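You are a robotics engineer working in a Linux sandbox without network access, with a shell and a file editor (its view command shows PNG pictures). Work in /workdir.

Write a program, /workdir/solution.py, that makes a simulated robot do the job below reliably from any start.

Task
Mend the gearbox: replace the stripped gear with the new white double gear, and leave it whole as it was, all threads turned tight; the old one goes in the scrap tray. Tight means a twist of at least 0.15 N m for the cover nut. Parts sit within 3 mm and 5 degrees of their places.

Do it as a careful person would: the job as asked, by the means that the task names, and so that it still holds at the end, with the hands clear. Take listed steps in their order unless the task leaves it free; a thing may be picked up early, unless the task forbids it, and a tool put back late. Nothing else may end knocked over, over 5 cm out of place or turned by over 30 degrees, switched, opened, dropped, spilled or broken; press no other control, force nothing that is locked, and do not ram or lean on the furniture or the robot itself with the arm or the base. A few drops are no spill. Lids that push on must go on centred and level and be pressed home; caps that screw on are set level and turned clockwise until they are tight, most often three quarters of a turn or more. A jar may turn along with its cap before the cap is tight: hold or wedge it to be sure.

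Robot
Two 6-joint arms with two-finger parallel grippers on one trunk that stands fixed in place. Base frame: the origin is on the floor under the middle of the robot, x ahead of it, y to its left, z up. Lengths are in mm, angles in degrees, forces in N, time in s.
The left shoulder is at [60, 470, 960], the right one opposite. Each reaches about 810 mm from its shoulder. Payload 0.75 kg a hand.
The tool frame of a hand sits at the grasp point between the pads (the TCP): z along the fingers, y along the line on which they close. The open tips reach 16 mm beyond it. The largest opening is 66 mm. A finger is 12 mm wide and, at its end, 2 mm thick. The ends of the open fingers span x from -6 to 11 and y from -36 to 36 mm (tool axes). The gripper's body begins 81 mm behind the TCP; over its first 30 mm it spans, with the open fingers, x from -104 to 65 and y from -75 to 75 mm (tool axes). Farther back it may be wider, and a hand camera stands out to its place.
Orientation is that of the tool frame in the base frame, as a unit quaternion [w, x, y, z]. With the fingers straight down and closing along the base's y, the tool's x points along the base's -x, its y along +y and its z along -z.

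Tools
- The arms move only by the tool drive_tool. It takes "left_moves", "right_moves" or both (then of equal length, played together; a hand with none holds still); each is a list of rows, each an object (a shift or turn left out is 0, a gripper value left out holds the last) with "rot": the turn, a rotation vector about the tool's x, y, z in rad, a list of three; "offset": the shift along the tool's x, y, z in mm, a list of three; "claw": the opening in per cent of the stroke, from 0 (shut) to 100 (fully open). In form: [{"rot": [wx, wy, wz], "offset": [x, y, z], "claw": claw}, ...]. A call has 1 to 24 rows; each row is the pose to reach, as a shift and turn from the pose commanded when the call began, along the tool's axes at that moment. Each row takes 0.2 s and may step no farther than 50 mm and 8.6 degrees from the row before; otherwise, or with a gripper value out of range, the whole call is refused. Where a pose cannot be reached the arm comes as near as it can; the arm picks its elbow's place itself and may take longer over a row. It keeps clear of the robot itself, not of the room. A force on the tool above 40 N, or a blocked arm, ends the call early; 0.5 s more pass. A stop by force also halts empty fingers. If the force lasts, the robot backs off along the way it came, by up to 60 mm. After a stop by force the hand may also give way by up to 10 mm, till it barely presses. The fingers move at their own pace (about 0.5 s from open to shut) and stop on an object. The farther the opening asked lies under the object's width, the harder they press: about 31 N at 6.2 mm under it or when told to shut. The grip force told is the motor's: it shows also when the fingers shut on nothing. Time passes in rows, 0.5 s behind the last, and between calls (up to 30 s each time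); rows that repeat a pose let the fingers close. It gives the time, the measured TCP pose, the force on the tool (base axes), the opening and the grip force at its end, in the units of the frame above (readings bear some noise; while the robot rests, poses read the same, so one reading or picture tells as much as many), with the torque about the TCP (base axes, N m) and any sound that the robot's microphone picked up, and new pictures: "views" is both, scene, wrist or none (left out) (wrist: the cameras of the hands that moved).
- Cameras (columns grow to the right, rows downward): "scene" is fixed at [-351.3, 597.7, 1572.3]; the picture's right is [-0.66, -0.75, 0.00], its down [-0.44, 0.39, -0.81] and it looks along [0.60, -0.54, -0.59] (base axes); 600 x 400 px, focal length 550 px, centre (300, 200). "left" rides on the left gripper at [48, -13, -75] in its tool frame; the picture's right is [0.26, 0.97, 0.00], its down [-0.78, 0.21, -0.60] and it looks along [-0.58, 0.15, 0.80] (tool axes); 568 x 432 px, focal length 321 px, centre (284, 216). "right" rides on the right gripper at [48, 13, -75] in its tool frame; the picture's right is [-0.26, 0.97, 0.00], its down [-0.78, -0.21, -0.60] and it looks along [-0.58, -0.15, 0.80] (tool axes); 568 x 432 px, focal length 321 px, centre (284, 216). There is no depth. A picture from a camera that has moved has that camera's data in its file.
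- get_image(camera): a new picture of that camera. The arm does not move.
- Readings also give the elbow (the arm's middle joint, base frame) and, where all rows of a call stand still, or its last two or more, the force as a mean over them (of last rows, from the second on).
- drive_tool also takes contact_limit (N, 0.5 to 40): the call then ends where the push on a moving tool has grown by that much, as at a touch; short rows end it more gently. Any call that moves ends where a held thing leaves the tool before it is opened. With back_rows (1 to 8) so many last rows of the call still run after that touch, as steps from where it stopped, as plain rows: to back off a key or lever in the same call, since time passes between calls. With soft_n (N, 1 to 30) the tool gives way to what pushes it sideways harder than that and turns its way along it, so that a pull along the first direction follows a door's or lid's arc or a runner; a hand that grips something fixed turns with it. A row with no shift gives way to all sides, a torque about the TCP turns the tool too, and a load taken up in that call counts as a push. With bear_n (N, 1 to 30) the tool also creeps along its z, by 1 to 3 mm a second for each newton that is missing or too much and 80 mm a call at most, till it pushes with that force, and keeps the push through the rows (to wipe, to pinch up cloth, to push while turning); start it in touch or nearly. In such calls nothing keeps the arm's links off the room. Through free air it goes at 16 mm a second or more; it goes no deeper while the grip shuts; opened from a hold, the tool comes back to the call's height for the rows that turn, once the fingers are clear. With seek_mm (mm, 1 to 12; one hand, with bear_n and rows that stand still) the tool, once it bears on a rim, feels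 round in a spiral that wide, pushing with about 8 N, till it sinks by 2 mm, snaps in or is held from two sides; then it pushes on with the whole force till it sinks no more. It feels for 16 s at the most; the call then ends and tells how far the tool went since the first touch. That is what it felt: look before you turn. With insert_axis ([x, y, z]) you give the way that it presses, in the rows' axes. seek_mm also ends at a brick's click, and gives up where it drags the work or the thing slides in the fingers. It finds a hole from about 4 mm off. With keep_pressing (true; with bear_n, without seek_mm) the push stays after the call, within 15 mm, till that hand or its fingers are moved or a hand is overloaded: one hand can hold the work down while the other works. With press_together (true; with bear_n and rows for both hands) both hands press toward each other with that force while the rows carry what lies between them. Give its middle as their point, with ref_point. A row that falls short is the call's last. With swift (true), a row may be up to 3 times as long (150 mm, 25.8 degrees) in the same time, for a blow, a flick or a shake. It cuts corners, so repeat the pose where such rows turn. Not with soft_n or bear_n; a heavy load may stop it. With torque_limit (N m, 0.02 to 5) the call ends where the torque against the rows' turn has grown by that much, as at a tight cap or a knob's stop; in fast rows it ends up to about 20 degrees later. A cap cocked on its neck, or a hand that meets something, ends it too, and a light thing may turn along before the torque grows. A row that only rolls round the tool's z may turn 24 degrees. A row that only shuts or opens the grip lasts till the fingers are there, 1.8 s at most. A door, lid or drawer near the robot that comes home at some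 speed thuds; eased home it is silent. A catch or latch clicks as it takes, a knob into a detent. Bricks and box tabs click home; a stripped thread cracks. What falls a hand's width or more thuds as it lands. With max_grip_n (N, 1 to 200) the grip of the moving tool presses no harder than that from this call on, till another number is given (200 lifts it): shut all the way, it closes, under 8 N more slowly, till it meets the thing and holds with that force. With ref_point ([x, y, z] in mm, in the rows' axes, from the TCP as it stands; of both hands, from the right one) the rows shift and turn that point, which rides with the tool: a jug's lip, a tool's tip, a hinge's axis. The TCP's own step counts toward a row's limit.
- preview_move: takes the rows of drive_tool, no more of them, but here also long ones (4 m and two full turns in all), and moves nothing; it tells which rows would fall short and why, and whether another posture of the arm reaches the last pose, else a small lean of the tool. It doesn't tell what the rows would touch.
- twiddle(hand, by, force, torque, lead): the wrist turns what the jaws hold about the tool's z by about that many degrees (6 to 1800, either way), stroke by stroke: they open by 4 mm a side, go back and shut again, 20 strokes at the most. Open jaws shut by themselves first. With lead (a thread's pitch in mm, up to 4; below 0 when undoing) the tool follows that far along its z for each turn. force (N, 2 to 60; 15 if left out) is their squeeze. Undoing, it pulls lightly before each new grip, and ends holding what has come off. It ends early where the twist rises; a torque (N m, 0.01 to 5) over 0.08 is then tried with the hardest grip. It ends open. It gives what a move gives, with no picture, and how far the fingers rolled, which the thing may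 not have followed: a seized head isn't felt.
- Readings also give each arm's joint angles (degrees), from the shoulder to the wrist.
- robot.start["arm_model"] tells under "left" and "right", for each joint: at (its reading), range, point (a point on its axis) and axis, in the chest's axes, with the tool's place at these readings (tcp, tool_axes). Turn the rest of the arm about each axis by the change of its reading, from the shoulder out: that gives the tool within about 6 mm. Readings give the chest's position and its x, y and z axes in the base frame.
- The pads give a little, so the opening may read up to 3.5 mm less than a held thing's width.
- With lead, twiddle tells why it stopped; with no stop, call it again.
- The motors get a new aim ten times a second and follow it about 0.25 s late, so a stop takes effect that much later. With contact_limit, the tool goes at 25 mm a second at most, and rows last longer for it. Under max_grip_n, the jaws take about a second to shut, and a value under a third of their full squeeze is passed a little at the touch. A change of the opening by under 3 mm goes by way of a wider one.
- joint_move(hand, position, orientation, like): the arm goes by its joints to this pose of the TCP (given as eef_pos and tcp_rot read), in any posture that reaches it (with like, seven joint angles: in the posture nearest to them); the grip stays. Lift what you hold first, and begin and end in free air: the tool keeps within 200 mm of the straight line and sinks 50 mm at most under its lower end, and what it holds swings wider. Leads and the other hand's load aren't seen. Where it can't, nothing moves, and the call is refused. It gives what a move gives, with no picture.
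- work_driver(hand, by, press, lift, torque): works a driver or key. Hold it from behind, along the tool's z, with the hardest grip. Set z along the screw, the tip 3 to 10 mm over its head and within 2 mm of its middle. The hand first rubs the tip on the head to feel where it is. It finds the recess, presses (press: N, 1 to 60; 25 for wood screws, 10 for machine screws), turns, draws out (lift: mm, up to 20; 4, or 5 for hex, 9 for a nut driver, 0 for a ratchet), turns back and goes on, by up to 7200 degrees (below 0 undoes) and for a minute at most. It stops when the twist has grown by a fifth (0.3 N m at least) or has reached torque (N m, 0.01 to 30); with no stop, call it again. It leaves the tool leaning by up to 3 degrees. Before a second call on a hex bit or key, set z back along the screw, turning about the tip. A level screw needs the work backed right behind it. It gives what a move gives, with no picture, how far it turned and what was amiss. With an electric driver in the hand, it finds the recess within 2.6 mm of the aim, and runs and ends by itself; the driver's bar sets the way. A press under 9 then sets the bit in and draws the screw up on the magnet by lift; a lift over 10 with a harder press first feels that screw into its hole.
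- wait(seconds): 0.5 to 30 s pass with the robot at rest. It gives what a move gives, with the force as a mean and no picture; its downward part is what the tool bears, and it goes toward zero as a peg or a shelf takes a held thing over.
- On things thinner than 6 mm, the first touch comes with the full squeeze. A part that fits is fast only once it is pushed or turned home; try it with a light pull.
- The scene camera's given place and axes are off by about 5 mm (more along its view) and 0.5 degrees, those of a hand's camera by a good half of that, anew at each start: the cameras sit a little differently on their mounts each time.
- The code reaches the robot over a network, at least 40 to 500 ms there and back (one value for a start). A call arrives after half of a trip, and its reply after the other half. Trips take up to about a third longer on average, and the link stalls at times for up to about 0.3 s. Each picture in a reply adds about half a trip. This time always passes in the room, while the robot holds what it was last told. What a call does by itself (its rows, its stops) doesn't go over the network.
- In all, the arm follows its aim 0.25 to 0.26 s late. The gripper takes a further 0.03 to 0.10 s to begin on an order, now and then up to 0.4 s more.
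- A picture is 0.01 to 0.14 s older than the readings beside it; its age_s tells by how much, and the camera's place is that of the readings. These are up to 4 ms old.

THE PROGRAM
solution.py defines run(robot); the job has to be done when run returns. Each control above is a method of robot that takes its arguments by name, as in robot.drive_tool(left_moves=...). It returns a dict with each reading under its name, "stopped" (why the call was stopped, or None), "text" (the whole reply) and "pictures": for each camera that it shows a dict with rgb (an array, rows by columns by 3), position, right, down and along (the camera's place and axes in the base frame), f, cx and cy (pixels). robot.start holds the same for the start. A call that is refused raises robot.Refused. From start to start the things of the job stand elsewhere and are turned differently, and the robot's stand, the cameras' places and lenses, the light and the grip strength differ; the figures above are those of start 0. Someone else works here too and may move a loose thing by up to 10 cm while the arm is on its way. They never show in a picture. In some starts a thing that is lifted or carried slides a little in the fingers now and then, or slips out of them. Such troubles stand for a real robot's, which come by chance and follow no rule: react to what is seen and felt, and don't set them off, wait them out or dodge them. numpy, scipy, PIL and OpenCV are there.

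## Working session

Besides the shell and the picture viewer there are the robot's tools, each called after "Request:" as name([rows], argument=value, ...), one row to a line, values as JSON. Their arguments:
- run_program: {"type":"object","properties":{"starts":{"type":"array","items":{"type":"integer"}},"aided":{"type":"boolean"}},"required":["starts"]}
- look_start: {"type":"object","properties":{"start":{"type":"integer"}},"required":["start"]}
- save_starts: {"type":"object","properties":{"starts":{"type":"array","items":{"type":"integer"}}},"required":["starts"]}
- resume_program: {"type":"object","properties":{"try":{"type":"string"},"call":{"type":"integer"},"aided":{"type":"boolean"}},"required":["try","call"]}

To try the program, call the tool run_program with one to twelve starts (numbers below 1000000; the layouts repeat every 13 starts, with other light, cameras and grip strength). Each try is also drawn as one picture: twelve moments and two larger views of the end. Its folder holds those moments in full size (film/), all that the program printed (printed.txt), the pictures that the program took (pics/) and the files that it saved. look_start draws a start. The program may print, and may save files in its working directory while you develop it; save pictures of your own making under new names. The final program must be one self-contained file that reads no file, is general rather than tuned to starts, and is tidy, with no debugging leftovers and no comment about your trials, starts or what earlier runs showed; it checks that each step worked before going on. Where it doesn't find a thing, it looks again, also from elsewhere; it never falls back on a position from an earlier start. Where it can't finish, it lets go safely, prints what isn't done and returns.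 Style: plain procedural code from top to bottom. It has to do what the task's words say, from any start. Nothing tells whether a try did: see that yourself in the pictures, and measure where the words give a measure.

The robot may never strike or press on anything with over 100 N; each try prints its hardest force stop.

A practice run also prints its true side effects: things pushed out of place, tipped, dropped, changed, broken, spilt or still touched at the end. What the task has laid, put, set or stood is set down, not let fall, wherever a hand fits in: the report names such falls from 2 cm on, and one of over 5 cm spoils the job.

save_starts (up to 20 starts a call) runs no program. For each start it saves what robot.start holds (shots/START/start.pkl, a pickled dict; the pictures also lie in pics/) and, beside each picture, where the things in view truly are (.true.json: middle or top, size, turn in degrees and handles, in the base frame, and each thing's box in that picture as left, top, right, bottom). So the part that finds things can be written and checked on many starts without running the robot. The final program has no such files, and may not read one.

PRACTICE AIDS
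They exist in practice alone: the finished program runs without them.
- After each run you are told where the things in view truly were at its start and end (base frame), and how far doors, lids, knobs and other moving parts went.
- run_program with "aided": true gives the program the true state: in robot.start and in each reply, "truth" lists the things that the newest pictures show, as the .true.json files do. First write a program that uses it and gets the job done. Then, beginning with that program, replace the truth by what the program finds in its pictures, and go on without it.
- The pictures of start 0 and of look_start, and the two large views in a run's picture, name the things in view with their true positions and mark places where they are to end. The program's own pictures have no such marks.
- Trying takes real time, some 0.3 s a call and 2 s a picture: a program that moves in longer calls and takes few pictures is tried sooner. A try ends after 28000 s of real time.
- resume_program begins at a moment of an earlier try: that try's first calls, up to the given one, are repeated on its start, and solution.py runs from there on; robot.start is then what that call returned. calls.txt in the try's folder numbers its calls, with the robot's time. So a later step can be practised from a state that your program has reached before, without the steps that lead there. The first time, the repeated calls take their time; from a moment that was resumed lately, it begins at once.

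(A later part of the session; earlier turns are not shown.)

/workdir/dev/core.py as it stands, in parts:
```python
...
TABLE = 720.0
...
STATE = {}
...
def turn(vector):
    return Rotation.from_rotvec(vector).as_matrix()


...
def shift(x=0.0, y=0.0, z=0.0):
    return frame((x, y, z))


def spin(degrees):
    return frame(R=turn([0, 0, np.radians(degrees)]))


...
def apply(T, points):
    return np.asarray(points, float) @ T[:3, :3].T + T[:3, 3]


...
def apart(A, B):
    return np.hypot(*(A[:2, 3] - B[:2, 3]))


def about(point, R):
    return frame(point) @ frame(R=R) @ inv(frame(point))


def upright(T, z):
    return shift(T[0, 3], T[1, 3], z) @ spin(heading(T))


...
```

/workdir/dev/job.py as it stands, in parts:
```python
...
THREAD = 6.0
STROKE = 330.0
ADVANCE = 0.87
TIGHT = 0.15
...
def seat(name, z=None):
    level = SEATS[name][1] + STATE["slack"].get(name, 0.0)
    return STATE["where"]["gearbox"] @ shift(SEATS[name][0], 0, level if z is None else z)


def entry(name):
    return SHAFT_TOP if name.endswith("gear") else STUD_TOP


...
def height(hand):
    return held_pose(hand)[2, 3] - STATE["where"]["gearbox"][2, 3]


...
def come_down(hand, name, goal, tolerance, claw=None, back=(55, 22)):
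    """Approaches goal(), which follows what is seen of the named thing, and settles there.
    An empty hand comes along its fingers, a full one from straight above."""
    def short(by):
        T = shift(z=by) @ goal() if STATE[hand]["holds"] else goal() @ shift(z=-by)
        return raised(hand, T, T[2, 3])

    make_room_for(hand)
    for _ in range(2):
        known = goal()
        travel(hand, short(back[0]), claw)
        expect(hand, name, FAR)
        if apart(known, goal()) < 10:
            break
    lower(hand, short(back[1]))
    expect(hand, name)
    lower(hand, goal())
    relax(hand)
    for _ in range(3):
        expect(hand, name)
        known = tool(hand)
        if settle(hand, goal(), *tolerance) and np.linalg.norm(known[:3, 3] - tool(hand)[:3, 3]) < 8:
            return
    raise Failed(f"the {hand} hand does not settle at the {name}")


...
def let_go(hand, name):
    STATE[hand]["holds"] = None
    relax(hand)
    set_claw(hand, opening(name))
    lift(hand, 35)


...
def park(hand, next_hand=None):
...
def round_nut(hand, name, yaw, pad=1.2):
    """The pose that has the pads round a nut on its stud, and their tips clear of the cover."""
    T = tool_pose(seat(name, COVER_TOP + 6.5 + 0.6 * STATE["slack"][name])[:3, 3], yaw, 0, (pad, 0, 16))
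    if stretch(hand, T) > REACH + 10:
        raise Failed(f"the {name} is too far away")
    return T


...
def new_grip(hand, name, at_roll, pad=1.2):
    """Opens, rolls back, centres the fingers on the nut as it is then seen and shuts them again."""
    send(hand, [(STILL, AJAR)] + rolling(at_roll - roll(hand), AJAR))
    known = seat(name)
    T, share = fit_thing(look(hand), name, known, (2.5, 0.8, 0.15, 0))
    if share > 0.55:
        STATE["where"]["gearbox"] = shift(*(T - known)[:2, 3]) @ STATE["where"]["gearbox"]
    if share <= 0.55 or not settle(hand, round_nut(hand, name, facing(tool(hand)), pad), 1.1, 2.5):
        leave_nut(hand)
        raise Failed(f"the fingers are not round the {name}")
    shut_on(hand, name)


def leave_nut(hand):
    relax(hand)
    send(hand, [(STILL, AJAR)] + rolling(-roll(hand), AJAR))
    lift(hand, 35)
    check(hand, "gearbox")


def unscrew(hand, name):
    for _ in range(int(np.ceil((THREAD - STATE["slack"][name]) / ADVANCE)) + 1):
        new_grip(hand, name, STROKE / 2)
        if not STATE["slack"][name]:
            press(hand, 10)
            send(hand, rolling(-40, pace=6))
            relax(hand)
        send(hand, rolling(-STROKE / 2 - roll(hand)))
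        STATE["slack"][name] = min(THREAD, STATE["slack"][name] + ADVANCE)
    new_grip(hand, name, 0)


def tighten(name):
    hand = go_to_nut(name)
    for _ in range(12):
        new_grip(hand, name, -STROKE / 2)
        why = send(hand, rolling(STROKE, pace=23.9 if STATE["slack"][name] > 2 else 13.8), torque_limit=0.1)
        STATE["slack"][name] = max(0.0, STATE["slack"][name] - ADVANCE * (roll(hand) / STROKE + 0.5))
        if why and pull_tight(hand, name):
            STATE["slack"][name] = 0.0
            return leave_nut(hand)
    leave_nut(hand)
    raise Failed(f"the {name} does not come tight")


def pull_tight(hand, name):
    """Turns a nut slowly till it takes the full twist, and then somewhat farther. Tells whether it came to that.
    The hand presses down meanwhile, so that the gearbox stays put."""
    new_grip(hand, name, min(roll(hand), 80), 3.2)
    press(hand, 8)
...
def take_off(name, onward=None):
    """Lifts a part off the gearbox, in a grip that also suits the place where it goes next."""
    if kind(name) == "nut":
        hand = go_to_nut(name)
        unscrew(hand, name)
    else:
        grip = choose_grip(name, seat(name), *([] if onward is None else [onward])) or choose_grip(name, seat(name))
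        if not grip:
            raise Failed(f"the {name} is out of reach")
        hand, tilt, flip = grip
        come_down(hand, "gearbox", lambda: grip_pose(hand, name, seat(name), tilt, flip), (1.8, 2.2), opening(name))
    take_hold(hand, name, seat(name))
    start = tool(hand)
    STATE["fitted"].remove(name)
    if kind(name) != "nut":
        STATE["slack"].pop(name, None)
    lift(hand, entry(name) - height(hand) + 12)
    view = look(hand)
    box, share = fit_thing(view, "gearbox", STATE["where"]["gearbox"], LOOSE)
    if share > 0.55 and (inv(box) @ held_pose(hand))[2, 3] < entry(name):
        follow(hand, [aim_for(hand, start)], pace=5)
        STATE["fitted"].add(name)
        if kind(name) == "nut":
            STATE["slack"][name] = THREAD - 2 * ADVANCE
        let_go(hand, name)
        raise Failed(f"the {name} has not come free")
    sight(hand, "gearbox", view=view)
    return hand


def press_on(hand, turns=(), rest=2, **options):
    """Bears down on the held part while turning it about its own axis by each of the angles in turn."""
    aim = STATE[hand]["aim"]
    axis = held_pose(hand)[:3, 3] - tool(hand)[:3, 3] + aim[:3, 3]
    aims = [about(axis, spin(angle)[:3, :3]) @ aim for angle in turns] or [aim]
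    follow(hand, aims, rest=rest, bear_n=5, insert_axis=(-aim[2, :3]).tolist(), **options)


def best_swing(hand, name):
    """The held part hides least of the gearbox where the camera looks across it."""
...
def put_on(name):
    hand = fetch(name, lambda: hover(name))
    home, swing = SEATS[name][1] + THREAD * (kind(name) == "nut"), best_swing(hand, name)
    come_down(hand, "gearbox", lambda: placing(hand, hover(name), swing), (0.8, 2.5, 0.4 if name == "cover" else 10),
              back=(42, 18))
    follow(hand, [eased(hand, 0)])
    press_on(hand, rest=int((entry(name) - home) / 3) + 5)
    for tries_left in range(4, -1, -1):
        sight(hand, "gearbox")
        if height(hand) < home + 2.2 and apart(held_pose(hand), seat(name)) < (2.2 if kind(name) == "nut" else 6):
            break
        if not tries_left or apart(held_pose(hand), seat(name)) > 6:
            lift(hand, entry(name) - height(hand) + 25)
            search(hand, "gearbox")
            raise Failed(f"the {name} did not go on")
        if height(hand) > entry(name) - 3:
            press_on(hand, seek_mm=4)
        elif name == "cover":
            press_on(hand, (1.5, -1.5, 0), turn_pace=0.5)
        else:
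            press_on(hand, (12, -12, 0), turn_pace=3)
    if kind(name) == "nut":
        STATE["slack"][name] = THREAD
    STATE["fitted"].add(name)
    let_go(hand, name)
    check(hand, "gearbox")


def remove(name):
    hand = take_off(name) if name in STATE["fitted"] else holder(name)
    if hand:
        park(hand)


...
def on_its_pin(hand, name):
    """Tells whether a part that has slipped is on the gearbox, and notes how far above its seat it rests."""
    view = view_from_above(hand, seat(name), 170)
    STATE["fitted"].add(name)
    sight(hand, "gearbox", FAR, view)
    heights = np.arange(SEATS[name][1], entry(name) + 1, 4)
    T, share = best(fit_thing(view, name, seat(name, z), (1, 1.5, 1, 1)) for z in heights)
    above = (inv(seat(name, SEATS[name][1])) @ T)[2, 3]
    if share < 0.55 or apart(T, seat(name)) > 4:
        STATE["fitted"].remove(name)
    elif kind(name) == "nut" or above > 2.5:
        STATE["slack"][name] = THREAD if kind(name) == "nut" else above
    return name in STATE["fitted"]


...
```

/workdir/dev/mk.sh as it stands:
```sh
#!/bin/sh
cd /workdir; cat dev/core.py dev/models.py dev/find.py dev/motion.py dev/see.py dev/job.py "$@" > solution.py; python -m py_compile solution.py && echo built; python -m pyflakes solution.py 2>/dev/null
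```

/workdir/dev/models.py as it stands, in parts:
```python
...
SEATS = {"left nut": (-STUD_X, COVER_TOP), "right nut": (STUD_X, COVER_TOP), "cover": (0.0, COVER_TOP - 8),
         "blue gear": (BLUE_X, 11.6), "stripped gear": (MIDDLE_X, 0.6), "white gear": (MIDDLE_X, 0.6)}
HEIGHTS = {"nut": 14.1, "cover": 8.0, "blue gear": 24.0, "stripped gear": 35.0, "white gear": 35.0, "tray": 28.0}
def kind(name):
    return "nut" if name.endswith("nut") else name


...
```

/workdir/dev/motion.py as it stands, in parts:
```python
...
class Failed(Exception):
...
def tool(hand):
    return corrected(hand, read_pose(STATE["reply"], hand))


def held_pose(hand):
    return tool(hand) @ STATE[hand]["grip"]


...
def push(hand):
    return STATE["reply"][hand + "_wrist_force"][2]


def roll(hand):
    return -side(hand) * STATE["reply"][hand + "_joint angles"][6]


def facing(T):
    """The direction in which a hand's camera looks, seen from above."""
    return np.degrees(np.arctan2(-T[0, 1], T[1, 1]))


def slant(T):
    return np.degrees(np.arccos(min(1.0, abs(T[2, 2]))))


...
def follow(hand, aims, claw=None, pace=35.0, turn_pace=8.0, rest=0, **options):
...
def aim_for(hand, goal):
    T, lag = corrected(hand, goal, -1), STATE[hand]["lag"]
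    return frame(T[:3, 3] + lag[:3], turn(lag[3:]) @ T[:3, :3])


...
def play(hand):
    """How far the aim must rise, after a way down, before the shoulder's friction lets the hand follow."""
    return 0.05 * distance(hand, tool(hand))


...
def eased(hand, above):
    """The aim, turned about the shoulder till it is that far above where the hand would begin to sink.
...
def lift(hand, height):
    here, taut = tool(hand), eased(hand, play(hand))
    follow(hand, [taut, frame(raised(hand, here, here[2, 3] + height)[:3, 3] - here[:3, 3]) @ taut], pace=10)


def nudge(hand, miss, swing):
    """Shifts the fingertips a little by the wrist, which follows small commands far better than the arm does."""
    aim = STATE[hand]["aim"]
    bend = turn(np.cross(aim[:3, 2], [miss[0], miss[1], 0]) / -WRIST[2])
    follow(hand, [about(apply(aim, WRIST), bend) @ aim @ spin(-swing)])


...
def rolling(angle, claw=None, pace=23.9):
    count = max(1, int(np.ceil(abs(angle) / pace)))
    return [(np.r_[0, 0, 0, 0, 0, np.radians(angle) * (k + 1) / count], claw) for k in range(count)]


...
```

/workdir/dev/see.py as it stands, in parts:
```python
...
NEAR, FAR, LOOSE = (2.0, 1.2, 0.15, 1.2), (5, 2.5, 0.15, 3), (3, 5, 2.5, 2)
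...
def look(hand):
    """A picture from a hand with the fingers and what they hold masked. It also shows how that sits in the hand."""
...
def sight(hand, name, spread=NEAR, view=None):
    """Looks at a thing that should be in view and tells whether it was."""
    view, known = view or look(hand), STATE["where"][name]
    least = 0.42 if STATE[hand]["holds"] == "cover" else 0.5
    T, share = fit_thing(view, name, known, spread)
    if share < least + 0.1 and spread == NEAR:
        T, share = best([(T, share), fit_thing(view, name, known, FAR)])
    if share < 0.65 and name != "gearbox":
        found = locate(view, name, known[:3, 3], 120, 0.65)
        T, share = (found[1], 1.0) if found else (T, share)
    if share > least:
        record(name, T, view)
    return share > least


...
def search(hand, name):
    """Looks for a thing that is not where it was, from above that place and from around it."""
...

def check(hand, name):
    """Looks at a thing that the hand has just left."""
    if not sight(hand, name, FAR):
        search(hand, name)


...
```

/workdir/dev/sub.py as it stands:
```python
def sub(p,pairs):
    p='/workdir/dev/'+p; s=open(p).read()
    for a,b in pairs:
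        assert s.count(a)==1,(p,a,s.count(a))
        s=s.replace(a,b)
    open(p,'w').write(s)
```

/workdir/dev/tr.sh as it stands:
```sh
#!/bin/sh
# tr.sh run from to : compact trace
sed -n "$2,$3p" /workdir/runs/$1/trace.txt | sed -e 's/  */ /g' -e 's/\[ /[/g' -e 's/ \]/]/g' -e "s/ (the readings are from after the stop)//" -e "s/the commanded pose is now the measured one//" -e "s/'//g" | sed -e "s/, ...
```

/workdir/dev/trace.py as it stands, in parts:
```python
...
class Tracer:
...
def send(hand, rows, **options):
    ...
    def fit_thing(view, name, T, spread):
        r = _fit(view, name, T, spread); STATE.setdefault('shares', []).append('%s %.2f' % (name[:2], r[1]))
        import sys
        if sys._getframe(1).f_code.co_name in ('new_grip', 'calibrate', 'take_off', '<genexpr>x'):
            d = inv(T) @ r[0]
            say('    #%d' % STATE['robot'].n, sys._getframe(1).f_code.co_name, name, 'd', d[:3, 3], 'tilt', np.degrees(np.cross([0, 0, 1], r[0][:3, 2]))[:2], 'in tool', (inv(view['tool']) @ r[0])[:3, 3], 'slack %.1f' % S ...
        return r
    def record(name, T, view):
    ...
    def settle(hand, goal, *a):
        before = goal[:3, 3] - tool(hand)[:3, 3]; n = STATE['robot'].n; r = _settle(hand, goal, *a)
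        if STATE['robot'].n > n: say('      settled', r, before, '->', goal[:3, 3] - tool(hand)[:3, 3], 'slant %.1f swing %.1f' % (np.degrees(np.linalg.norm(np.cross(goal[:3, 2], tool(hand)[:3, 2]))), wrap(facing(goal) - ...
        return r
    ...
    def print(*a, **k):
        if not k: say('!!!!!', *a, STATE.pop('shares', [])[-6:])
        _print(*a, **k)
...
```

```bash
cd /workdir && cat > dev/presses.py <<'E'
import re,glob,sys
for d in sorted(glob.glob('/workdir/runs/'+sys.argv[1]+'_*')):
    try: L=open(d+'/trace.txt').read().split('\n')
    except: continue
    cur=None; out=[]
    for i,l in enumerate(L[:-1]):
        if l.startswith('====='): cur=l[6:]
        if 'press_on<' in l and 'rel [' in L[i+1]:
            m=re.search(r'rel \[(.*?)\] tilt \[(.*?)\]',L[i+1]); z=float(m.group(1).split()[-1]); t=sum(float(x)**2 for x in m.group(2).split())**.5
            if not out or out[-1][0]!=cur: out.append((cur,[]))
            out[-1][1].append('%s%.0f'%('s' if 'stopped' in l else '',z)+('(%.0f)'%t if t>2 else ''))
    print(d[14:],' | '.join('%s: %s'%(c[6:],' '.join(z)) for c,z in out))
E
python dev/presses.py '01[56]'; dev/tr.sh 016_start19 21 125 170 | grep -v "set_claw\|nudge" | head -90
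```

```text
015_start13 white gear: 12 0 | blue gear: 10 -0 | cover: -0 | right nut: 6 | left nut: 5
015_start14 
015_start15 white gear: 19 1 | blue gear: 10 0 | cover: 16 s0 | right nut: 5 | left nut: 6
015_start16 white gear: 32(4) 12 1 | blue gear: 10 0 | right nut: 5 | left nut: 5
015_start18 
015_start20 
015_start22 
015_start24 
016_start14 
016_start17 white gear: 13 1 | blue gear: 10 -0
016_start18 
016_start19 white gear: 40(3) s22 0 | blue gear: 30(2) s-0 | cover: -1 | right nut: 5 | left nut: 5
016_start20 white gear: 13 0 | blue gear: 11 1 | cover: 0 | right nut: 7 | left nut: 6
016_start21 white gear: 2 | blue gear: 8 0
016_start22 white gear: 32(7) 31(6) 18 0 | blue gear: 30 s20(3) 15(2) 10 0 | cover: -1 | right nut: 6 | left nut: 5
016_start23 
016_start24 white gear: 13 0 | blue gear: 11 1 | right nut: 5 | left nut: 6
016_start25 white gear: 30(4) 0 | blue gear: 30 s15(2) 7 1(2) | right nut: 6 | left nut: 5 4 5 4
016_start27 white gear: 12 12 0 | blue gear: 0 | cover: -1 | right nut: 6 | left nut: 3
016_start31 white gear: 41(3) s30(4) 22(2) 12 12 29(4) 11 | blue gear: 10 1 | cover: 17 s1 | right nut: 9 6 | left nut: 5
===== remove left nut
 21 t=33 l travel<come_down [380.7 92.7 885.5] off [0.3 -2. 6.3] F [1.7, -2.9, 2.7] 0.02 w 33.0 0.0 roll 33.8 
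 #22 gearbox [388.4 19.1 764.9] -84.3 [ge 0.88] T(390 20 769 y-84 t0) 
 23 t=34 l lower<come_down [383.1 92.6 855.8] off [2.4 -3. 8.2] F [1.8, -1.8, 2.2] -0.02 w 33.0 0.1 roll 34.2 
 #24 gearbox [388.7 19.1 765.] -84.4 [ge 0.85] T(390 20 769 y-84 t0) 
 25 t=36 l lower<come_down [381.3 94.7 830.5] off [2.4 -1.9 6.7] F [1.5, -3.1, 1.9] -0.01 w 33.0 0.1 roll 34.1 
 26 t=36 l relax<come_down [381.3 95.3 829.8] off [0.5 0.9 -5.2] F [0.9, -1.0, -1.0] -0.01 w 33.0 0.1 roll 33.7 
 #27 gearbox [389.2 18.9 764.9] -84.3 [ge 0.75] T(390 20 769 y-84 t0) 
 28 t=39 l new_grip<unscrew [380.3 95.7 829.1] off [-0.5 1.3 -5.9] F [-1.8, 2.7, -1.7] -0.02 w 33.0 0.2 roll 164.2 
 #29 new_grip left nut d [-1.4 0.1 0.1] tilt [-0. -0.] in tool [1.6 0. 19.6] slack 0.0 [le 0.75] T(381 95 817 y-84 t0) B(390 20 769 y-84 t0)
 30 t=40 l lift<lower [379.7 95.9 855.5] off [-3. 3.8 -16.4] F [-0.8, 1.7, -3.6] -0.01 w 33.0 0.1 roll 164.8 
 31 t=42 l lower<settle [379.9 95.4 835.] off [1.7 -3.2 9.8] F [0.7, -1.8, 2.2] -0.03 w 33.0 0.1 roll 164.4 
 32 t=43 l relax<settle [380.3 95.8 834.6] off [0.2 -0.6 -1.7] F [2.0, -1.8, 0.4] -0.01 w 33.0 0.0 roll 163.9 
 33 t=44 l sink<settle [379.7 96.7 829.9] off [1.9 -2.4 7.2] F [-0.5, 1.2, 2.2] 0.0 w 33.0 0.1 roll 163.9 
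 34 t=44 l relax<sink [379.4 96.9 829.7] off [-0.3 0. -4.1] F [-0.6, -0.3, -1.8] 0.02 w 33.0 0.1 roll 164.0 
 settled True [0.3 1. 2.8] -> [0.7 -0.5 1.9] slant 0.5 swing -0.1
 37 t=47 l press<unscrew [379.5 96.7 830.] off [1.6 -3.5 13.] F [-3.2, 4.5, 7.9] -0.03 w 20.6 32.5 roll 164.1 
 38 t=49 l unscrew<take_off [379. 94.9 830.] off [1.1 -5.3 13.] F [-0.3, 0.1, 10.1] -0.08 w 20.6 33.3 roll 124.5 
 39 t=50 l relax<unscrew [379. 94.8 830.] off [-2. -1.8 -4.] F [0.3, -1.5, 1.8] -0.02 w 20.6 32.4 roll 124.1 
 40 t=53 l unscrew<take_off [380. 99.1 830.5] off [-1. 2.5 -3.5] F [2.1, -1.4, 6.2] -0.01 w 20.6 32.5 roll -164.8 
 41 t=57 l new_grip<unscrew [380.8 97.5 830.5] off [-0.2 0.9 -3.5] F [-0.6, 2.0, -0.4] 0.03 w 33.6 0.1 roll 163.6 
 #42 new_grip left nut d [-2. -0.4 0.4] tilt [-0. -0.] in tool [0.4 0.8 20.] slack 0.9 [le 0.78] T(381 97 818 y-112 t0) B(391 22 769 y-82 t0)
 settled True [-0.8 1.1 1.9] -> [-0.5 0.8 1.9] slant 0.4 swing 0.9
 46 t=63 l unscrew<take_off [377.8 100.8 831.3] off [-1.3 2.3 -2.7] F [-1.3, 1.4, 5.6] -0.07 w 20.4 32.5 roll -164.1 
 47 t=68 l new_grip<unscrew [378.8 99.3 831.] off [-0.3 0.8 -3.] F [-2.2, 1.6, 0.3] 0.03 w 33.4 0.0 roll 163.3 
 #48 new_grip left nut d [-2.5 -2.5 0.2] tilt [-0. -0.] in tool [-0.2 0.5 19.7] slack 1.7 [le 0.78] T(378 99 819 y-142 t0) B(391 25 769 y-80 t0)
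 settled True [-1.6 1.6 1.9] -> [-0.6 0.6 1.7] slant 1.3 swing 0.6
 51 t=73 l unscrew<take_off [376.9 101.5 831.6] off [-0.6 1.4 -2.4] F [-2.1, 2.9, 4.7] -0.01 w 20.4 33.4 roll -164.4 
 52 t=78 l new_grip<unscrew [376.6 100.4 831.8] off [-0.9 0.3 -2.2] F [-1.1, 0.2, -0.3] 0.01 w 33.4 0.0 roll 164.1 
 #53 new_grip left nut d [-1.6 -1.1 0.2] tilt [-0. -0.] in tool [0.8 0.1 19.6] slack 2.6 [le 0.77] T(377 101 820 y-172 t0) B(392 26 769 y-79 t0)
 56 t=81 l lift<lower [375.7 103.9 856.5] off [-3. 3.5 -16.] F [-0.7, 1.5, -3.7] 0.04 w 33.4 0.1 roll 164.5 
 57 t=82 l lower<settle [378.2 103. 833.9] off [3.8 -2.6 7.6] F [1.6, -2.5, 2.7] -0.04 w 33.4 0.1 roll 164.1 
 58 t=83 l relax<settle [378.2 102.9 833.5] off [1.9 -0.4 -3.7] F [1.6, -1.5, -1.3] -0.05 w 33.4 0.0 roll 164.1 
 settled True [-0.6 1.9 1.7] -> [-0.2 -1.2 0.1] slant 0.3 swing -0.5
 61 t=89 l unscrew<take_off [374.1 106.8 833.9] off [-0. 4. -3.3] F [-2.2, 3.7, 8.2] -0.05 w 20.4 32.8 roll -164.0 
 62 t=92 l new_grip<unscrew [374.1 103.1 833.8] off [-0. 0.3 -3.4] F [1.0, -1.9, -1.8] 0.06 w 33.4 0.0 roll 163.6 
 #63 new_grip left nut d [-3.7 -2. 0.3] tilt [-0. -0.] in tool [-0.3 -1.2 20.6] slack 3.5 [le 0.78] T(374 104 821 y158 t0) B(394 31 769 y-75 t0)
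 settled True [-0.4 2.7 0.2] -> [-0.3 -1. 0.1] slant 1.0 swing 0.1
 68 t=100 l unscrew<take_off [372.9 107. 834.5] off [-1.2 1.9 -2.7] F [-0.2, 0.5, 7.1] -0.04 w 20.4 33.0 roll -164.0 
 69 t=104 l new_grip<unscrew [373.8 105.8 834.2] off [-0.3 0.7 -3.] F [0.9, -0.9, 0.5] 0.0 w 33.4 0.1 roll 163.4 
 #70 new_grip left nut d [-2. -1. 0.1] tilt [-0. -0.] in tool [-0.4 0.3 20.4] slack 4.3 [le 0.79] T(373 106 822 y127 t0) B(395 33 769 y-73 t0)
 settled True [-1.3 1.8 0.3] -> [0.2 -0.5 0.1] slant 1.5 swing 0.7
 76 t=111 l unscrew<take_off [372.4 110.4 835.] off [-0.7 4. -2.2] F [-3.6, 6.6, 1.5] -0.05 w 20.4 33.3 roll -164.2 
 77 t=115 l new_grip<unscrew [373.7 106.5 835.] off [0.6 0.1 -2.2] F [1.0, 0.2, -1.8] 0.01 w 33.4 0.0 roll 163.7 
 #78 new_grip left nut d [-2.5 -0.8 0.1] tilt [-0. -0.] in tool [-1.7 -0.8 20.3] slack 5.2 [le 0.78] T(372 108 822 y98 t0) B(397 37 769 y-71 t0)
 81 t=119 l lift<lower [369.4 113.2 858.7] off [-3.1 4.4 -14.5] F [-1.4, 0.9, -3.7] -0.01 w 33.4 0.2 roll 164.3 
 82 t=120 l lower<settle [371.3 109.1 835.8] off [3.7 -3.5 8.4] F [0.6, -3.0, 1.9] -0.07 w 33.4 0.0 roll 163.7 
 83 t=121 l relax<settle [370.5 109.3 833.8] off [1. -1.1 -4.4] F [1.9, -2.2, -0.9] -0.02 w 33.4 0.1 roll 163.4 
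 settled True [-2.2 3.5 0.] -> [0.8 0.4 1.2] slant 0.3 swing -0.4
 86 t=126 l unscrew<take_off [370.1 115.5 833.6] off [-0.4 4.4 -4.6] F [-2.8, 5.5, 6.0] -0.12 w 20.4 32.7 roll -164.4 
 87 t=130 l new_grip<unscrew [370.4 112.3 834.1] off [-0.1 1.2 -4.1] F [-1.7, 2.4, -0.8] 0.0 w 33.4 0.1 roll 163.5 
 #88 new_grip left nut d [-5.1 -1.1 0.] tilt [-0. -0.] in tool [-0.2 -0.9 18.7] slack 6.0 [le 0.77] T(370 113 823 y68 t0) B(403 45 769 y-65 t0)
 settled True [-0.5 2.7 1.4] -> [0.1 -1. 1.1] slant 1.6 swing 0.8
 93 t=137 l unscrew<take_off [369.3 116.9 834.6] off [-0.3 2.2 -3.6] F [-1.5, 2.2, 0.4] 0.01 w 20.6 32.7 roll -164.2 
 94 t=140 l new_grip<unscrew [370.1 115.2 835.] off [0.5 0.5 -3.2] F [0.7, -1.3, -1.9] -0.01 w 33.6 0.0 roll -1.7 
 #95 new_grip left nut d [-0.5 -0.8 -0.1] tilt [0.1 0.1] in tool [-1.2 -0.4 19.6] slack 6.0 [le 0.81] T(370 115 823 y37 t0) B(404 47 769 y-63 t0)
 settled True [0.7 -1.4 0.5] -> [0.4 -0.9 0.4] slant 1.2 swing 0.8
 99 t=144 l lift<take_off [369.1 115.9 849.5] off [-3.2 4.8 -15.2] F [0.0, 1.4, -5.2] -0.03 w 20.8 33.0 roll -0.8 
 #100 take_off gearbox d [2.2 -1.2 1.7] tilt [-2. -1.1] in tool [-66.7 -46.1 81.5] slack 0.0 [le 0.79, ge 0.14] T(404 47 769 y-63 t0) 
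101 t=147 l travel<park [299.9 306.8 770.5] off [3.7 -6.3 4.2] F [3.0, -1.5, 2.7] 0.03 w 20.8 32.8 roll -4.3 
103 t=150 l touch_down<park [300.7 310.4 738.8] off [0. 0. 0.] F [0.8, -1.1, 6.2] -0.06 w 20.8 32.8 roll -5.4 stopped in row 8 (left hand): the force on the tool changed 
104 t=151 l relax<let_go [300.5 310.3 738.9] off [-1.7 0.9 -2.2] F [-1.0, 0.1, -1.1] -0.02 w 20.8 32.7 roll -5.4 
106 t=154 l lift<let_go [303.7 308.1 777.8] off [-3.4 2. -6.5] F [2.4, -1.4, -4.3] -0.01 w 32.8 0.0 roll -4.9 
 #107 left nut [300.7 310.7 718.8] -34.0 [le 0.88, le 0.82] T(300 311 727 y54 t0) 
 truth frame 404 47 769 y-63 t0; inion 384 87 772 y-63 t0; gear 319 -145 737 y126 t0; gear 419 19 789 y-63 t0; cover 404 47 806 y-63 t0; r nut 300 311 727 y54 t0; r nut 4
===== remove right nut
108 t=158 l travel<retire [266.1 404.6 997.5] off [-0.4 -1.3 1.5] F [2.7, -0.9, 2.5] -0.02 w 32.8 0.1 roll -19.2 
109 t=161 r travel<come_down [387.8 -35. 894.8] off [2.8 0.4 12.6] F [0.1, 1.6, 2.7] -0.05 w 33.0 0.1 roll -40.9 
111 t=163 r lift<expect [386. -36.2 920.7] off [-0.9 -3.3 -18.8] F [0.9, -0.1, -3.7] -0.02 w 33.0 0.1 roll -40.8 
112 t=166 r travel<view_from_above [343. -11.6 946.] off [-0. 0.7 -11.8] F [6.9, 10.0, 0.8] 0.0 w 65.9 0.0 roll 1.4 
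 #113 gearbox [405.1 44.9 765.5] -64.8 [ge 0.20, ge 0.13] T(404 47 769 y-63 t0) 
!!!!! Once more: the gearbox is not where it was []
114 t=170 r travel<retire [269.6 -403.3 1017.3] off [-0.7 -3.2 5.4] F [2.2, 1.6, 3.4] 0.0 w 65.9 0.1 roll 19.9 
```

```bash
cd /workdir && dev/tr.sh 016_start25 548 585 210; echo; dev/tr.sh 016_start27 1 900 210 | grep -A3 "press_on<put_on" | tail -12
```

```text
 #503 gearbox [370.6 36.6 764.1] -93.6 [le 0.76, ge 0.51] T(372 31 769 y-97 t0) grip [2.4 0.2 20.4] rel [-2.2 1.9 57.5] tilt [0.2 0.5] H(381 112 875 y73 t1)
504 t=731 l lower<come_down [379.6 110.9 860.1] off [-0.5 -3.2 8.5] F [0.6, -0.2, 1.7] 0.0 w 20.7 33.1 roll -38.2 
 #505 gearbox [371.3 31.5 764.6] -93.5 [ge 0.59, ge 0.59] T(372 31 769 y-97 t0) grip [2.3 0.2 20.5] rel [-4.1 1.1 30.6] tilt [0.1 0.1] H(380 109 848 y73 t1)
506 t=732 l lower<come_down [378.4 107.2 843.2] off [-0.3 -2.8 9.1] F [0.6, -1.3, 3.2] -0.01 w 20.7 33.0 roll -37.5 
507 t=733 l relax<come_down [377.4 106.6 841.5] off [-3.2 -1.4 -3.4] F [3.4, -3.7, -0.4] 0.0 w 20.7 32.4 roll -37.7 
 #508 gearbox [371.3 31.8 764.8] -93.4 [le 0.76, ge 0.74] T(372 31 769 y-97 t0) grip [2.3 0.2 20.4] rel [0.5 -0.7 11.9] tilt [0.4 0.] H(378 104 830 y72 t1)
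509 t=735 l nudge<settle [377.5 106.6 841.3] off [-4. -1.9 -3.6] F [2.0, -4.1, 0.4] 0.02 w 20.7 32.7 roll -37.7 
510 t=736 l nudge<settle [378.7 106.7 841.2] off [-3.6 -2.2 -3.7] F [0.9, -1.6, 0.7] 0.04 w 20.7 32.9 roll -37.7 
 settled True [0.9 0.5 1.1] -> [-0.4 0.4 1.4] slant 0.7 swing 0.2
511 t=736 l put_on<refit [378.7 107.3 839.6] off [-1.4 -4. 7.5] F [-0.5, 0.0, 2.2] 0.06 w 20.7 33.5 roll -37.7 
512 t=738 l press_on<put_on [379.9 108.2 834.4] off [-0.2 -3.1 12.] F [-0.4, 1.2, 14.3] -0.03 w 20.7 33.1 roll -37.6 
 #513 gearbox [371.5 31.7 764.5] -93.6 [le 0.77, ge 0.73] T(371 30 769 y-97 t0) grip [1.7 0.3 20.7] rel [-1.4 1.8 4.7] tilt [0.4 0.2] H(380 106 823 y75 t0)
514 t=743 l press_on<put_on [380.1 108.1 834.1] off [-0. -3.2 12.] F [-2.0, 2.7, 3.4] -0.07 w 20.7 32.7 roll -37.5 
 #515 gearbox [371.5 31.8 764.8] -93.6 [le 0.77, ge 0.72] T(371 30 769 y-97 t0) grip [2.2 0.3 20.4] rel [-1.4 1.7 4.3] tilt [0.6 0.4] H(380 106 823 y65 t0)
516 t=748 l press_on<put_on [380.5 108.1 834.] off [0.4 -3.2 12.] F [-1.7, 2.9, 6.6] -0.08 w 20.7 33.1 roll -37.0 
 #517 gearbox [371.6 31.7 764.7] -93.7 [le 0.75, ge 0.74] T(371 30 769 y-97 t0) grip [2.2 0.3 20.2] rel [-1.5 1.9 4.6] tilt [0.4 0.2] H(380 106 823 y64 t0)
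518 t=753 l press_on<put_on [381.2 107.9 833.3] off [1.1 -3.4 12.] F [-2.4, 3.3, 3.0] -0.04 w 20.7 33.5 roll -37.4 
 #519 gearbox [371.7 31.7 764.6] -93.7 [le 0.77, ge 0.74] T(371 30 769 y-97 t0) grip [3.1 0.3 19.8] rel [-1.3 1.7 4.4] tilt [0.5 0.1] H(380 106 823 y56 t0)
520 t=755 l relax<let_go [381.1 107.8 833.2] off [-1.6 -0.7 -1.9] F [3.8, -3.9, -1.0] -0.01 w 20.7 33.0 roll -37.3 
521 t=756 l set_claw<let_go [380.8 107.7 833.2] off [-1.9 -0.8 -1.9] F [1.8, -3.8, -0.6] -0.05 w 32.8 0.0 roll -37.5 
522 t=758 l lift<let_go [381.2 107.1 870.8] off [-3.6 0.9 -12.5] F [0.5, -0.8, -4.1] 0.0 w 32.8 0.1 roll -37.5 
 #523 gearbox [369.8 31.6 764.4] -94.1 [ge 0.72] T(371 30 769 y-97 t0) 
524 t=762 l travel<come_down [376.2 107.8 894.6] off [0.7 -1.1 13.8] F [0.5, 0.0, 2.4] 0.01 w 32.8 0.0 roll 46.2 
 #525 gearbox [367.9 31.2 765.7] -94.4 [ge 0.83] T(371 30 769 y-97 t0) 
526 t=763 l lower<come_down [374.6 104.7 855.4] off [1.8 -2.2 10.8] F [1.6, -0.5, 3.0] -0.02 w 32.8 0.1 roll 46.2 
 #527 gearbox [369.8 32.3 765.2] -94.1 [ge 0.78] T(371 30 769 y-97 t0) 
528 t=765 l lower<come_down [373.7 105.7 836.3] off [0.3 -3.4 11.3] F [0.5, -1.2, 2.7] -0.02 w 32.8 0.1 roll 46.3 
529 t=766 l relax<come_down [373. 105.9 833.4] off [-2.3 -1. -2.4] F [1.5, -2.6, -1.9] 0.04 w 32.8 0.1 roll 46.4 
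 #530 gearbox [370.8 32.9 765.2] -94.0 [ge 0.74] T(371 30 769 y-97 t0) 
531 t=768 l lift<lower [372.7 106.1 858.] off [-4.3 1.1 -12.4] F [0.0, 0.3, -4.2] -0.02 w 32.8 0.0 roll 46.4 
532 t=769 l lower<settle [375.3 106.2 835.5] off [-0.3 -4.7 11.1] F [-0.5, 0.6, 1.9] 0.04 w 32.8 0.0 roll 46.2 
533 t=770 l relax<settle [374.5 106.6 833.4] off [-3.1 -2.1 -1.9] F [3.3, -3.8, 0.1] 0.0 w 32.8 0.1 roll 46.3 
534 t=772 l lift<lower [374.8 107. 859.1] off [-4.6 0.3 -11.6] F [0.4, -0.3, -3.5] 0.01 w 32.8 0.0 roll 46.3 
535 t=773 l lower<settle [375.4 107.9 836.2] off [-0.9 -4.4 11.6] F [-0.3, 0.5, 1.2] -0.02 w 32.8 0.0 roll 46.4 
536 t=774 l relax<settle [375.5 108.2 835.1] off [-2.8 -1.9 -0.4] F [4.0, -4.5, 0.2] 0.02 w 32.8 0.2 roll 46.4 
 settled True [3. 1.6 2.3] -> [0.5 -0.7 0.6] slant 0.2 swing -0.2
537 t=777 l new_grip<tighten [375.6 108.5 835.2] off [-2.7 -1.6 -0.3] F [-0.3, -0.9, -0.4] -0.02 w 32.8 0.1 roll -164.0 
 #538 new_grip left nut d [-1. 2.3 -1.6] tilt [-0. 0.] in tool [0.2 -1.7 21.] slack 6.0 [le 0.73] T(380 106 823 y56 t0) B(371 30 769 y-97 t0)

300 t=434 l relax<let_go [338.5 19.7 819.1] off [-0.1 2.6 -4.5] F [3.1, -6.7, 5.6] -0.03 w 42.9 32.6 roll 13.3 
301 t=434 l set_claw<let_go [339.3 19.2 819.] off [0.7 2.1 -4.6] F [2.5, -3.9, 0.1] -0.02 w 65.8 0.1 roll 13.4 
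--
325 t=461 r press_on<put_on [368.6 -47.7 834.9] off [0.6 1.9 21.1] F [-2.3, -1.2, 9.8] 0.02 w 20.6 33.5 roll 31.9 
 #326 gearbox [337.7 21.7 765.7] -67.9 [ri 0.81, ge 0.86] T(339 29 769 y-67 t0) grip [2.8 -0.2 18.8] rel [0.4 -0.2 5.9] tilt [0.7 -0.3] H(368 -41 823 y16 t0)
327 t=462 r relax<let_go [368.4 -47.7 834.9] off [-2. -1.4 5.9] F [-1.2, 0.4, -2.7] 0.0 w 20.6 33.1 roll 31.9 
328 t=463 r set_claw<let_go [368.8 -47.2 834.4] off [-1.6 -0.9 5.4] F [4.8, 6.9, -0.4] -0.03 w 32.8 0.1 roll 31.8 
--
414 t=591 l press_on<put_on [313.6 87.9 833.8] off [1.3 0.3 9.3] F [-2.7, 3.2, 17.7] -0.03 w 20.9 33.4 roll -56.7 
 #415 gearbox [333. 14.6 766.8] -72.2 [le 0.83, ge 0.76] T(334 24 769 y-72 t0) grip [4.4 0.2 19.3] rel [-0.8 -0.2 3.2] tilt [-0. 0.] H(311 96 823 y95 t0)
416 t=592 l relax<let_go [313.5 88. 833.8] off [-0.9 3.4 -3.6] F [-1.9, 0.3, 7.5] -0.02 w 20.9 32.9 roll -56.7 
417 t=593 l set_claw<let_go [315.3 87. 833.7] off [0.9 2.4 -3.7] F [1.5, -2.5, -0.5] 0.01 w 32.8 0.0 roll -56.5 
```

```bash
cd /workdir/dev && cp job.py job016.py && cp see.py see016.py && python - <<'E'
from sub import sub
sub('see.py',[
('''    least = 0.42 if STATE[hand]["holds"] == "cover" else 0.5
    T, share = fit_thing(view, name, known, spread)
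    if share < least + 0.1 and spread == NEAR:''','''    T, share = fit_thing(view, name, known, spread)
    if share < 0.6 and spread == NEAR:'''),
('''    if share > least:
        record(name, T, view)
    return share > least''','''    if share > 0.5:
        record(name, T, view)
    return share > 0.5'''),
('''def check(hand, name):
    """Looks at a thing that the hand has just left."""
    if not sight(hand, name, FAR):''','''def check(hand, name, view=None):
    """Looks at a thing that the hand has just left."""
    if not sight(hand, name, FAR, view):'''),
])
sub('job.py',[
('ADVANCE = 0.87','ADVANCE = 0.91'),
('''    for _ in range(2):
        touched = follow(hand, [aim_for(hand, goal)], pace=5, contact_limit=8)
        if held_pose(hand)[2, 3] - P[2, 3] < 6 or not touched:
            break
''','''    for limit in (8, 12, 16, 20):
        stopped = follow(hand, [aim_for(hand, goal)], pace=5, contact_limit=limit)
        if not stopped or push(hand) > 5 or held_pose(hand)[2, 3] - P[2, 3] < 2.5:
            break
'''),
('''    known = seat(name)
    T, share = fit_thing(look(hand), name, known, (2.5, 0.8, 0.15, 0))
    if share > 0.55:
        STATE["where"]["gearbox"] = shift(*(T - known)[:2, 3]) @ STATE["where"]["gearbox"]
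    if share <= 0.55 or not settle(hand, round_nut(hand, name, facing(tool(hand)), pad), 1.1, 2.5):
        leave_nut(hand)
''','''    view = look(hand)
    sight(hand, "gearbox", view=view)
    known = seat(name)
    T, share = fit_thing(view, name, known, (2.5, 0.8, 0.15, 0))
    if share > 0.55:
        STATE["where"]["gearbox"] = shift(*(T - known)[:2, 3]) @ STATE["where"]["gearbox"]
    elif STATE["slack"][name] > THREAD - 2:
        STATE["fitted"].remove(name)
        STATE[hand]["lost"] = (name, upright(known, TABLE))
    if share <= 0.55 or not settle(hand, round_nut(hand, name, facing(tool(hand)), pad), 1.1, 2.5):
        leave_nut(hand)
'''),
('''def unscrew(hand, name):
    for _ in range(int(np.ceil((THREAD - STATE["slack"][name]) / ADVANCE)) + 1):
''','''def unscrew(hand, name):
    """Turns a nut a little past the end of its thread and keeps hold of it."""
    for _ in range(int(np.ceil((THREAD + 0.3 - STATE["slack"][name]) / ADVANCE))):
'''),
('''        STATE["slack"][name] = min(THREAD, STATE["slack"][name] + ADVANCE)
    new_grip(hand, name, 0)
''','''        STATE["slack"][name] = min(THREAD, STATE["slack"][name] + ADVANCE)
'''),
('''        if why and pull_tight(hand, name):
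            STATE["slack"][name] = 0.0
            return leave_nut(hand)
    leave_nut(hand)
    raise Failed(f"the {name} does not come tight")
''','''        if why and pull_tight(hand, name):
            break
    else:
        leave_nut(hand)
        raise Failed(f"the {name} does not come tight")
    leave_nut(hand)
    if STATE["slack"][name] > 2.5:
        remove(name)
        raise Failed(f"the {name} jammed before it was down")
    STATE["slack"][name] = 0.0
'''),
('''    lift(hand, entry(name) - height(hand) + 12)
    view = look(hand)
''','''    lift(hand, entry(name) - height(hand) + 12)
    if kind(name) == "nut":
        send(hand, rolling(-roll(hand)))
        start = start @ spin(facing(start) - facing(tool(hand)))
    view = look(hand)
'''),
('''THREAD - 2 * ADVANCE
        let_go(hand, name)
        raise Failed(f"the {name} has not come free")
    sight(hand, "gearbox", view=view)
''','''THREAD - 1.5 * ADVANCE
        let_go(hand, name)
        raise Failed(f"the {name} has not come free")
    check(hand, "gearbox", view)
'''),
('''def press_on(hand, turns=(), rest=2, **options):
    """Bears down on the held part while turning it about its own axis by each of the angles in turn."""
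    aim = STATE[hand]["aim"]
    axis = held_pose(hand)[:3, 3] - tool(hand)[:3, 3] + aim[:3, 3]
    aims = [about(axis, spin(angle)[:3, :3]) @ aim for angle in turns] or [aim]
    follow(hand, aims, rest=rest, bear_n=5, insert_axis=(-aim[2, :3]).tolist(), **options)
''','''def twisted(hand, angle):
    """The aim, turned about the held part's own axis."""
    aim = STATE[hand]["aim"]
    return about(held_pose(hand)[:3, 3] - tool(hand)[:3, 3] + aim[:3, 3], spin(angle)[:3, :3]) @ aim


def press_on(hand, turns=(0,), rest=2, **options):
    """Bears down on the held part while turning it to each of the angles."""
    down = -STATE[hand]["aim"][2, :3]
    follow(hand, [twisted(hand, angle) for angle in turns], rest=rest, bear_n=5, insert_axis=down.tolist(), **options)


def free_gear(hand, name):
    """Takes the load off a gear that sticks, sets it upright on its shaft and turns it on by a third of a tooth."""
    follow(hand, [eased(hand, 0.9 * play(hand))])
    nudge(hand, seat(name)[:3, 3] - apply(held_pose(hand), [0, 0, HEIGHTS[name] - 5]), 0)
    follow(hand, [twisted(hand, 5)])
    follow(hand, [eased(hand, 0)])


def work_home(hand, name):
    """Presses the held part down its pins, feeling for their tips and for the gaps between teeth."""
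    home, before = SEATS[name][1] + THREAD * (kind(name) == "nut"), np.inf
    follow(hand, [eased(hand, 0)])
    press_on(hand, rest=int((entry(name) - home) / 3) + 5)
    for tries in range(9):
        sight(hand, "gearbox")
        level, miss = height(hand), apart(held_pose(hand), seat(name))
        if level < home + 2.2 and miss < (2.2 + 0.8 * tries if kind(name) == "nut" else 6):
            return True
        if miss > 6 or tries == 8:
            return False
        if level > entry(name) - 3 or kind(name) == "nut":
            press_on(hand, seek_mm=4)
        elif name == "cover":
            press_on(hand, (1.5, -1.5, 0), turn_pace=0.5)
        else:
            if level > before - 2 or slant(held_pose(hand)) > 3.5:
                free_gear(hand, name)
            press_on(hand, (10, -10, 0), turn_pace=3)
        before = level
'''),
('''    home, swing = SEATS[name][1] + THREAD * (kind(name) == "nut"), best_swing(hand, name)
''','''    swing = best_swing(hand, name)
'''),
('''    follow(hand, [eased(hand, 0)])
    press_on(hand, rest=int((entry(name) - home) / 3) + 5)
    for tries_left in range(4, -1, -1):
        sight(hand, "gearbox")
        if height(hand) < home + 2.2 and apart(held_pose(hand), seat(name)) < (2.2 if kind(name) == "nut" else 6):
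            break
        if not tries_left or apart(held_pose(hand), seat(name)) > 6:
            lift(hand, entry(name) - height(hand) + 25)
            search(hand, "gearbox")
            raise Failed(f"the {name} did not go on")
        if height(hand) > entry(name) - 3:
            press_on(hand, seek_mm=4)
        elif name == "cover":
            press_on(hand, (1.5, -1.5, 0), turn_pace=0.5)
        else:
            press_on(hand, (12, -12, 0), turn_pace=3)
''','''    if not work_home(hand, name):
        lift(hand, entry(name) - height(hand) + 25)
        check(hand, "gearbox")
        park(hand)
        raise Failed(f"the {name} did not go on")
'''),
('''    elif kind(name) == "nut" or above > 2.5:
        STATE["slack"][name] = THREAD if kind(name) == "nut" else above
''','''    elif kind(name) != "nut" and above > 2.5:
        STATE["slack"][name] = above
'''),
])
E
cd /workdir && dev/mk.sh dev/trace.py && python dev/mock.py 0 0 13 2>&1 | cut -c1-250
```

```text
built
```

```bash
cd /workdir && cat dev/lab.py; time python dev/mock.py 0 0 13 2>&1 | cut -c1-250
```

```text
import sys; sys.path.insert(0,'/workdir/dev')
for f in ('core','models','find','motion','see','job','draw','logs'): exec(open(f'/workdir/dev/{f}.py').read())
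np.set_printoptions(precision=1, suppress=True, linewidth=200)
def crop(im, view, P, sc, r=(150,120)):
    c=(project(view,P)*sc).astype(int); im=np.pad(im,((600,600),(600,600),(0,0)))
    c=np.clip(c,0,1500)+600; return im[c[1]-r[1]:c[1]+r[1],c[0]-r[0]:c[0]+r[0]]
def tilt_of(T): return np.degrees(np.cross([0,0,1],T[:3,2]))[:2]
0 OK t=595 calls=299 pics=128 box moved 14 0 cover:l1 left :l1 right:r1 blue :l4 white:r18 [] []
1 OK t=585 calls=288 pics=124 box moved 0 0 left :l1 right:r1 cover:l1 [] []
2 OK t=582 calls=288 pics=124 box moved 0 0 left :l1 right:r1 cover:l1 blue :l6 white:r18 [] []
3 OK t=594 calls=299 pics=128 box moved 11 -0 cover:r1 left :l1 right:r1 strip:l12 [] []
4 BAD t=208 calls=100 pics=39 box moved 0 0  [] ['Once more: there is no room on the table for the cover', 'Once more: there is no room on the table for the cover', 'Once more: there is no room on the table for the cover', 'Once more: there is no roo
5 OK t=589 calls=288 pics=124 box moved 0 0 left :l1 right:r1 cover:l1 white:r8 [] []
6 OK t=587 calls=288 pics=124 box moved 0 0 left :l1 right:r1 cover:l1 white:r6 [] []
7 OK t=598 calls=307 pics=132 box moved 2 -0 left :r1 right:r1 strip:l44 [] []
8 OK t=571 calls=286 pics=124 box moved 0 0 left :l1 right:r1 cover:r1 strip:l12 [] []
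9 OK t=566 calls=284 pics=124 box moved 0 0 left :l1 right:l1 cover:l1 white:r22 [] []
10 OK t=589 calls=290 pics=124 box moved 0 0 left :l1 right:r1 cover:l8 blue :r2 strip:l6 white:r6 [] []
11 OK t=617 calls=311 pics=132 box moved 2 -0 left :l1 right:r1 strip:l24 white:r12 [] []
12 OK t=593 calls=299 pics=128 box moved 2 12 cover:l1 left :l1 right:r1 white:r14 [] []
real	0m41.876s
user	0m38.424s
sys	0m4.801s
```

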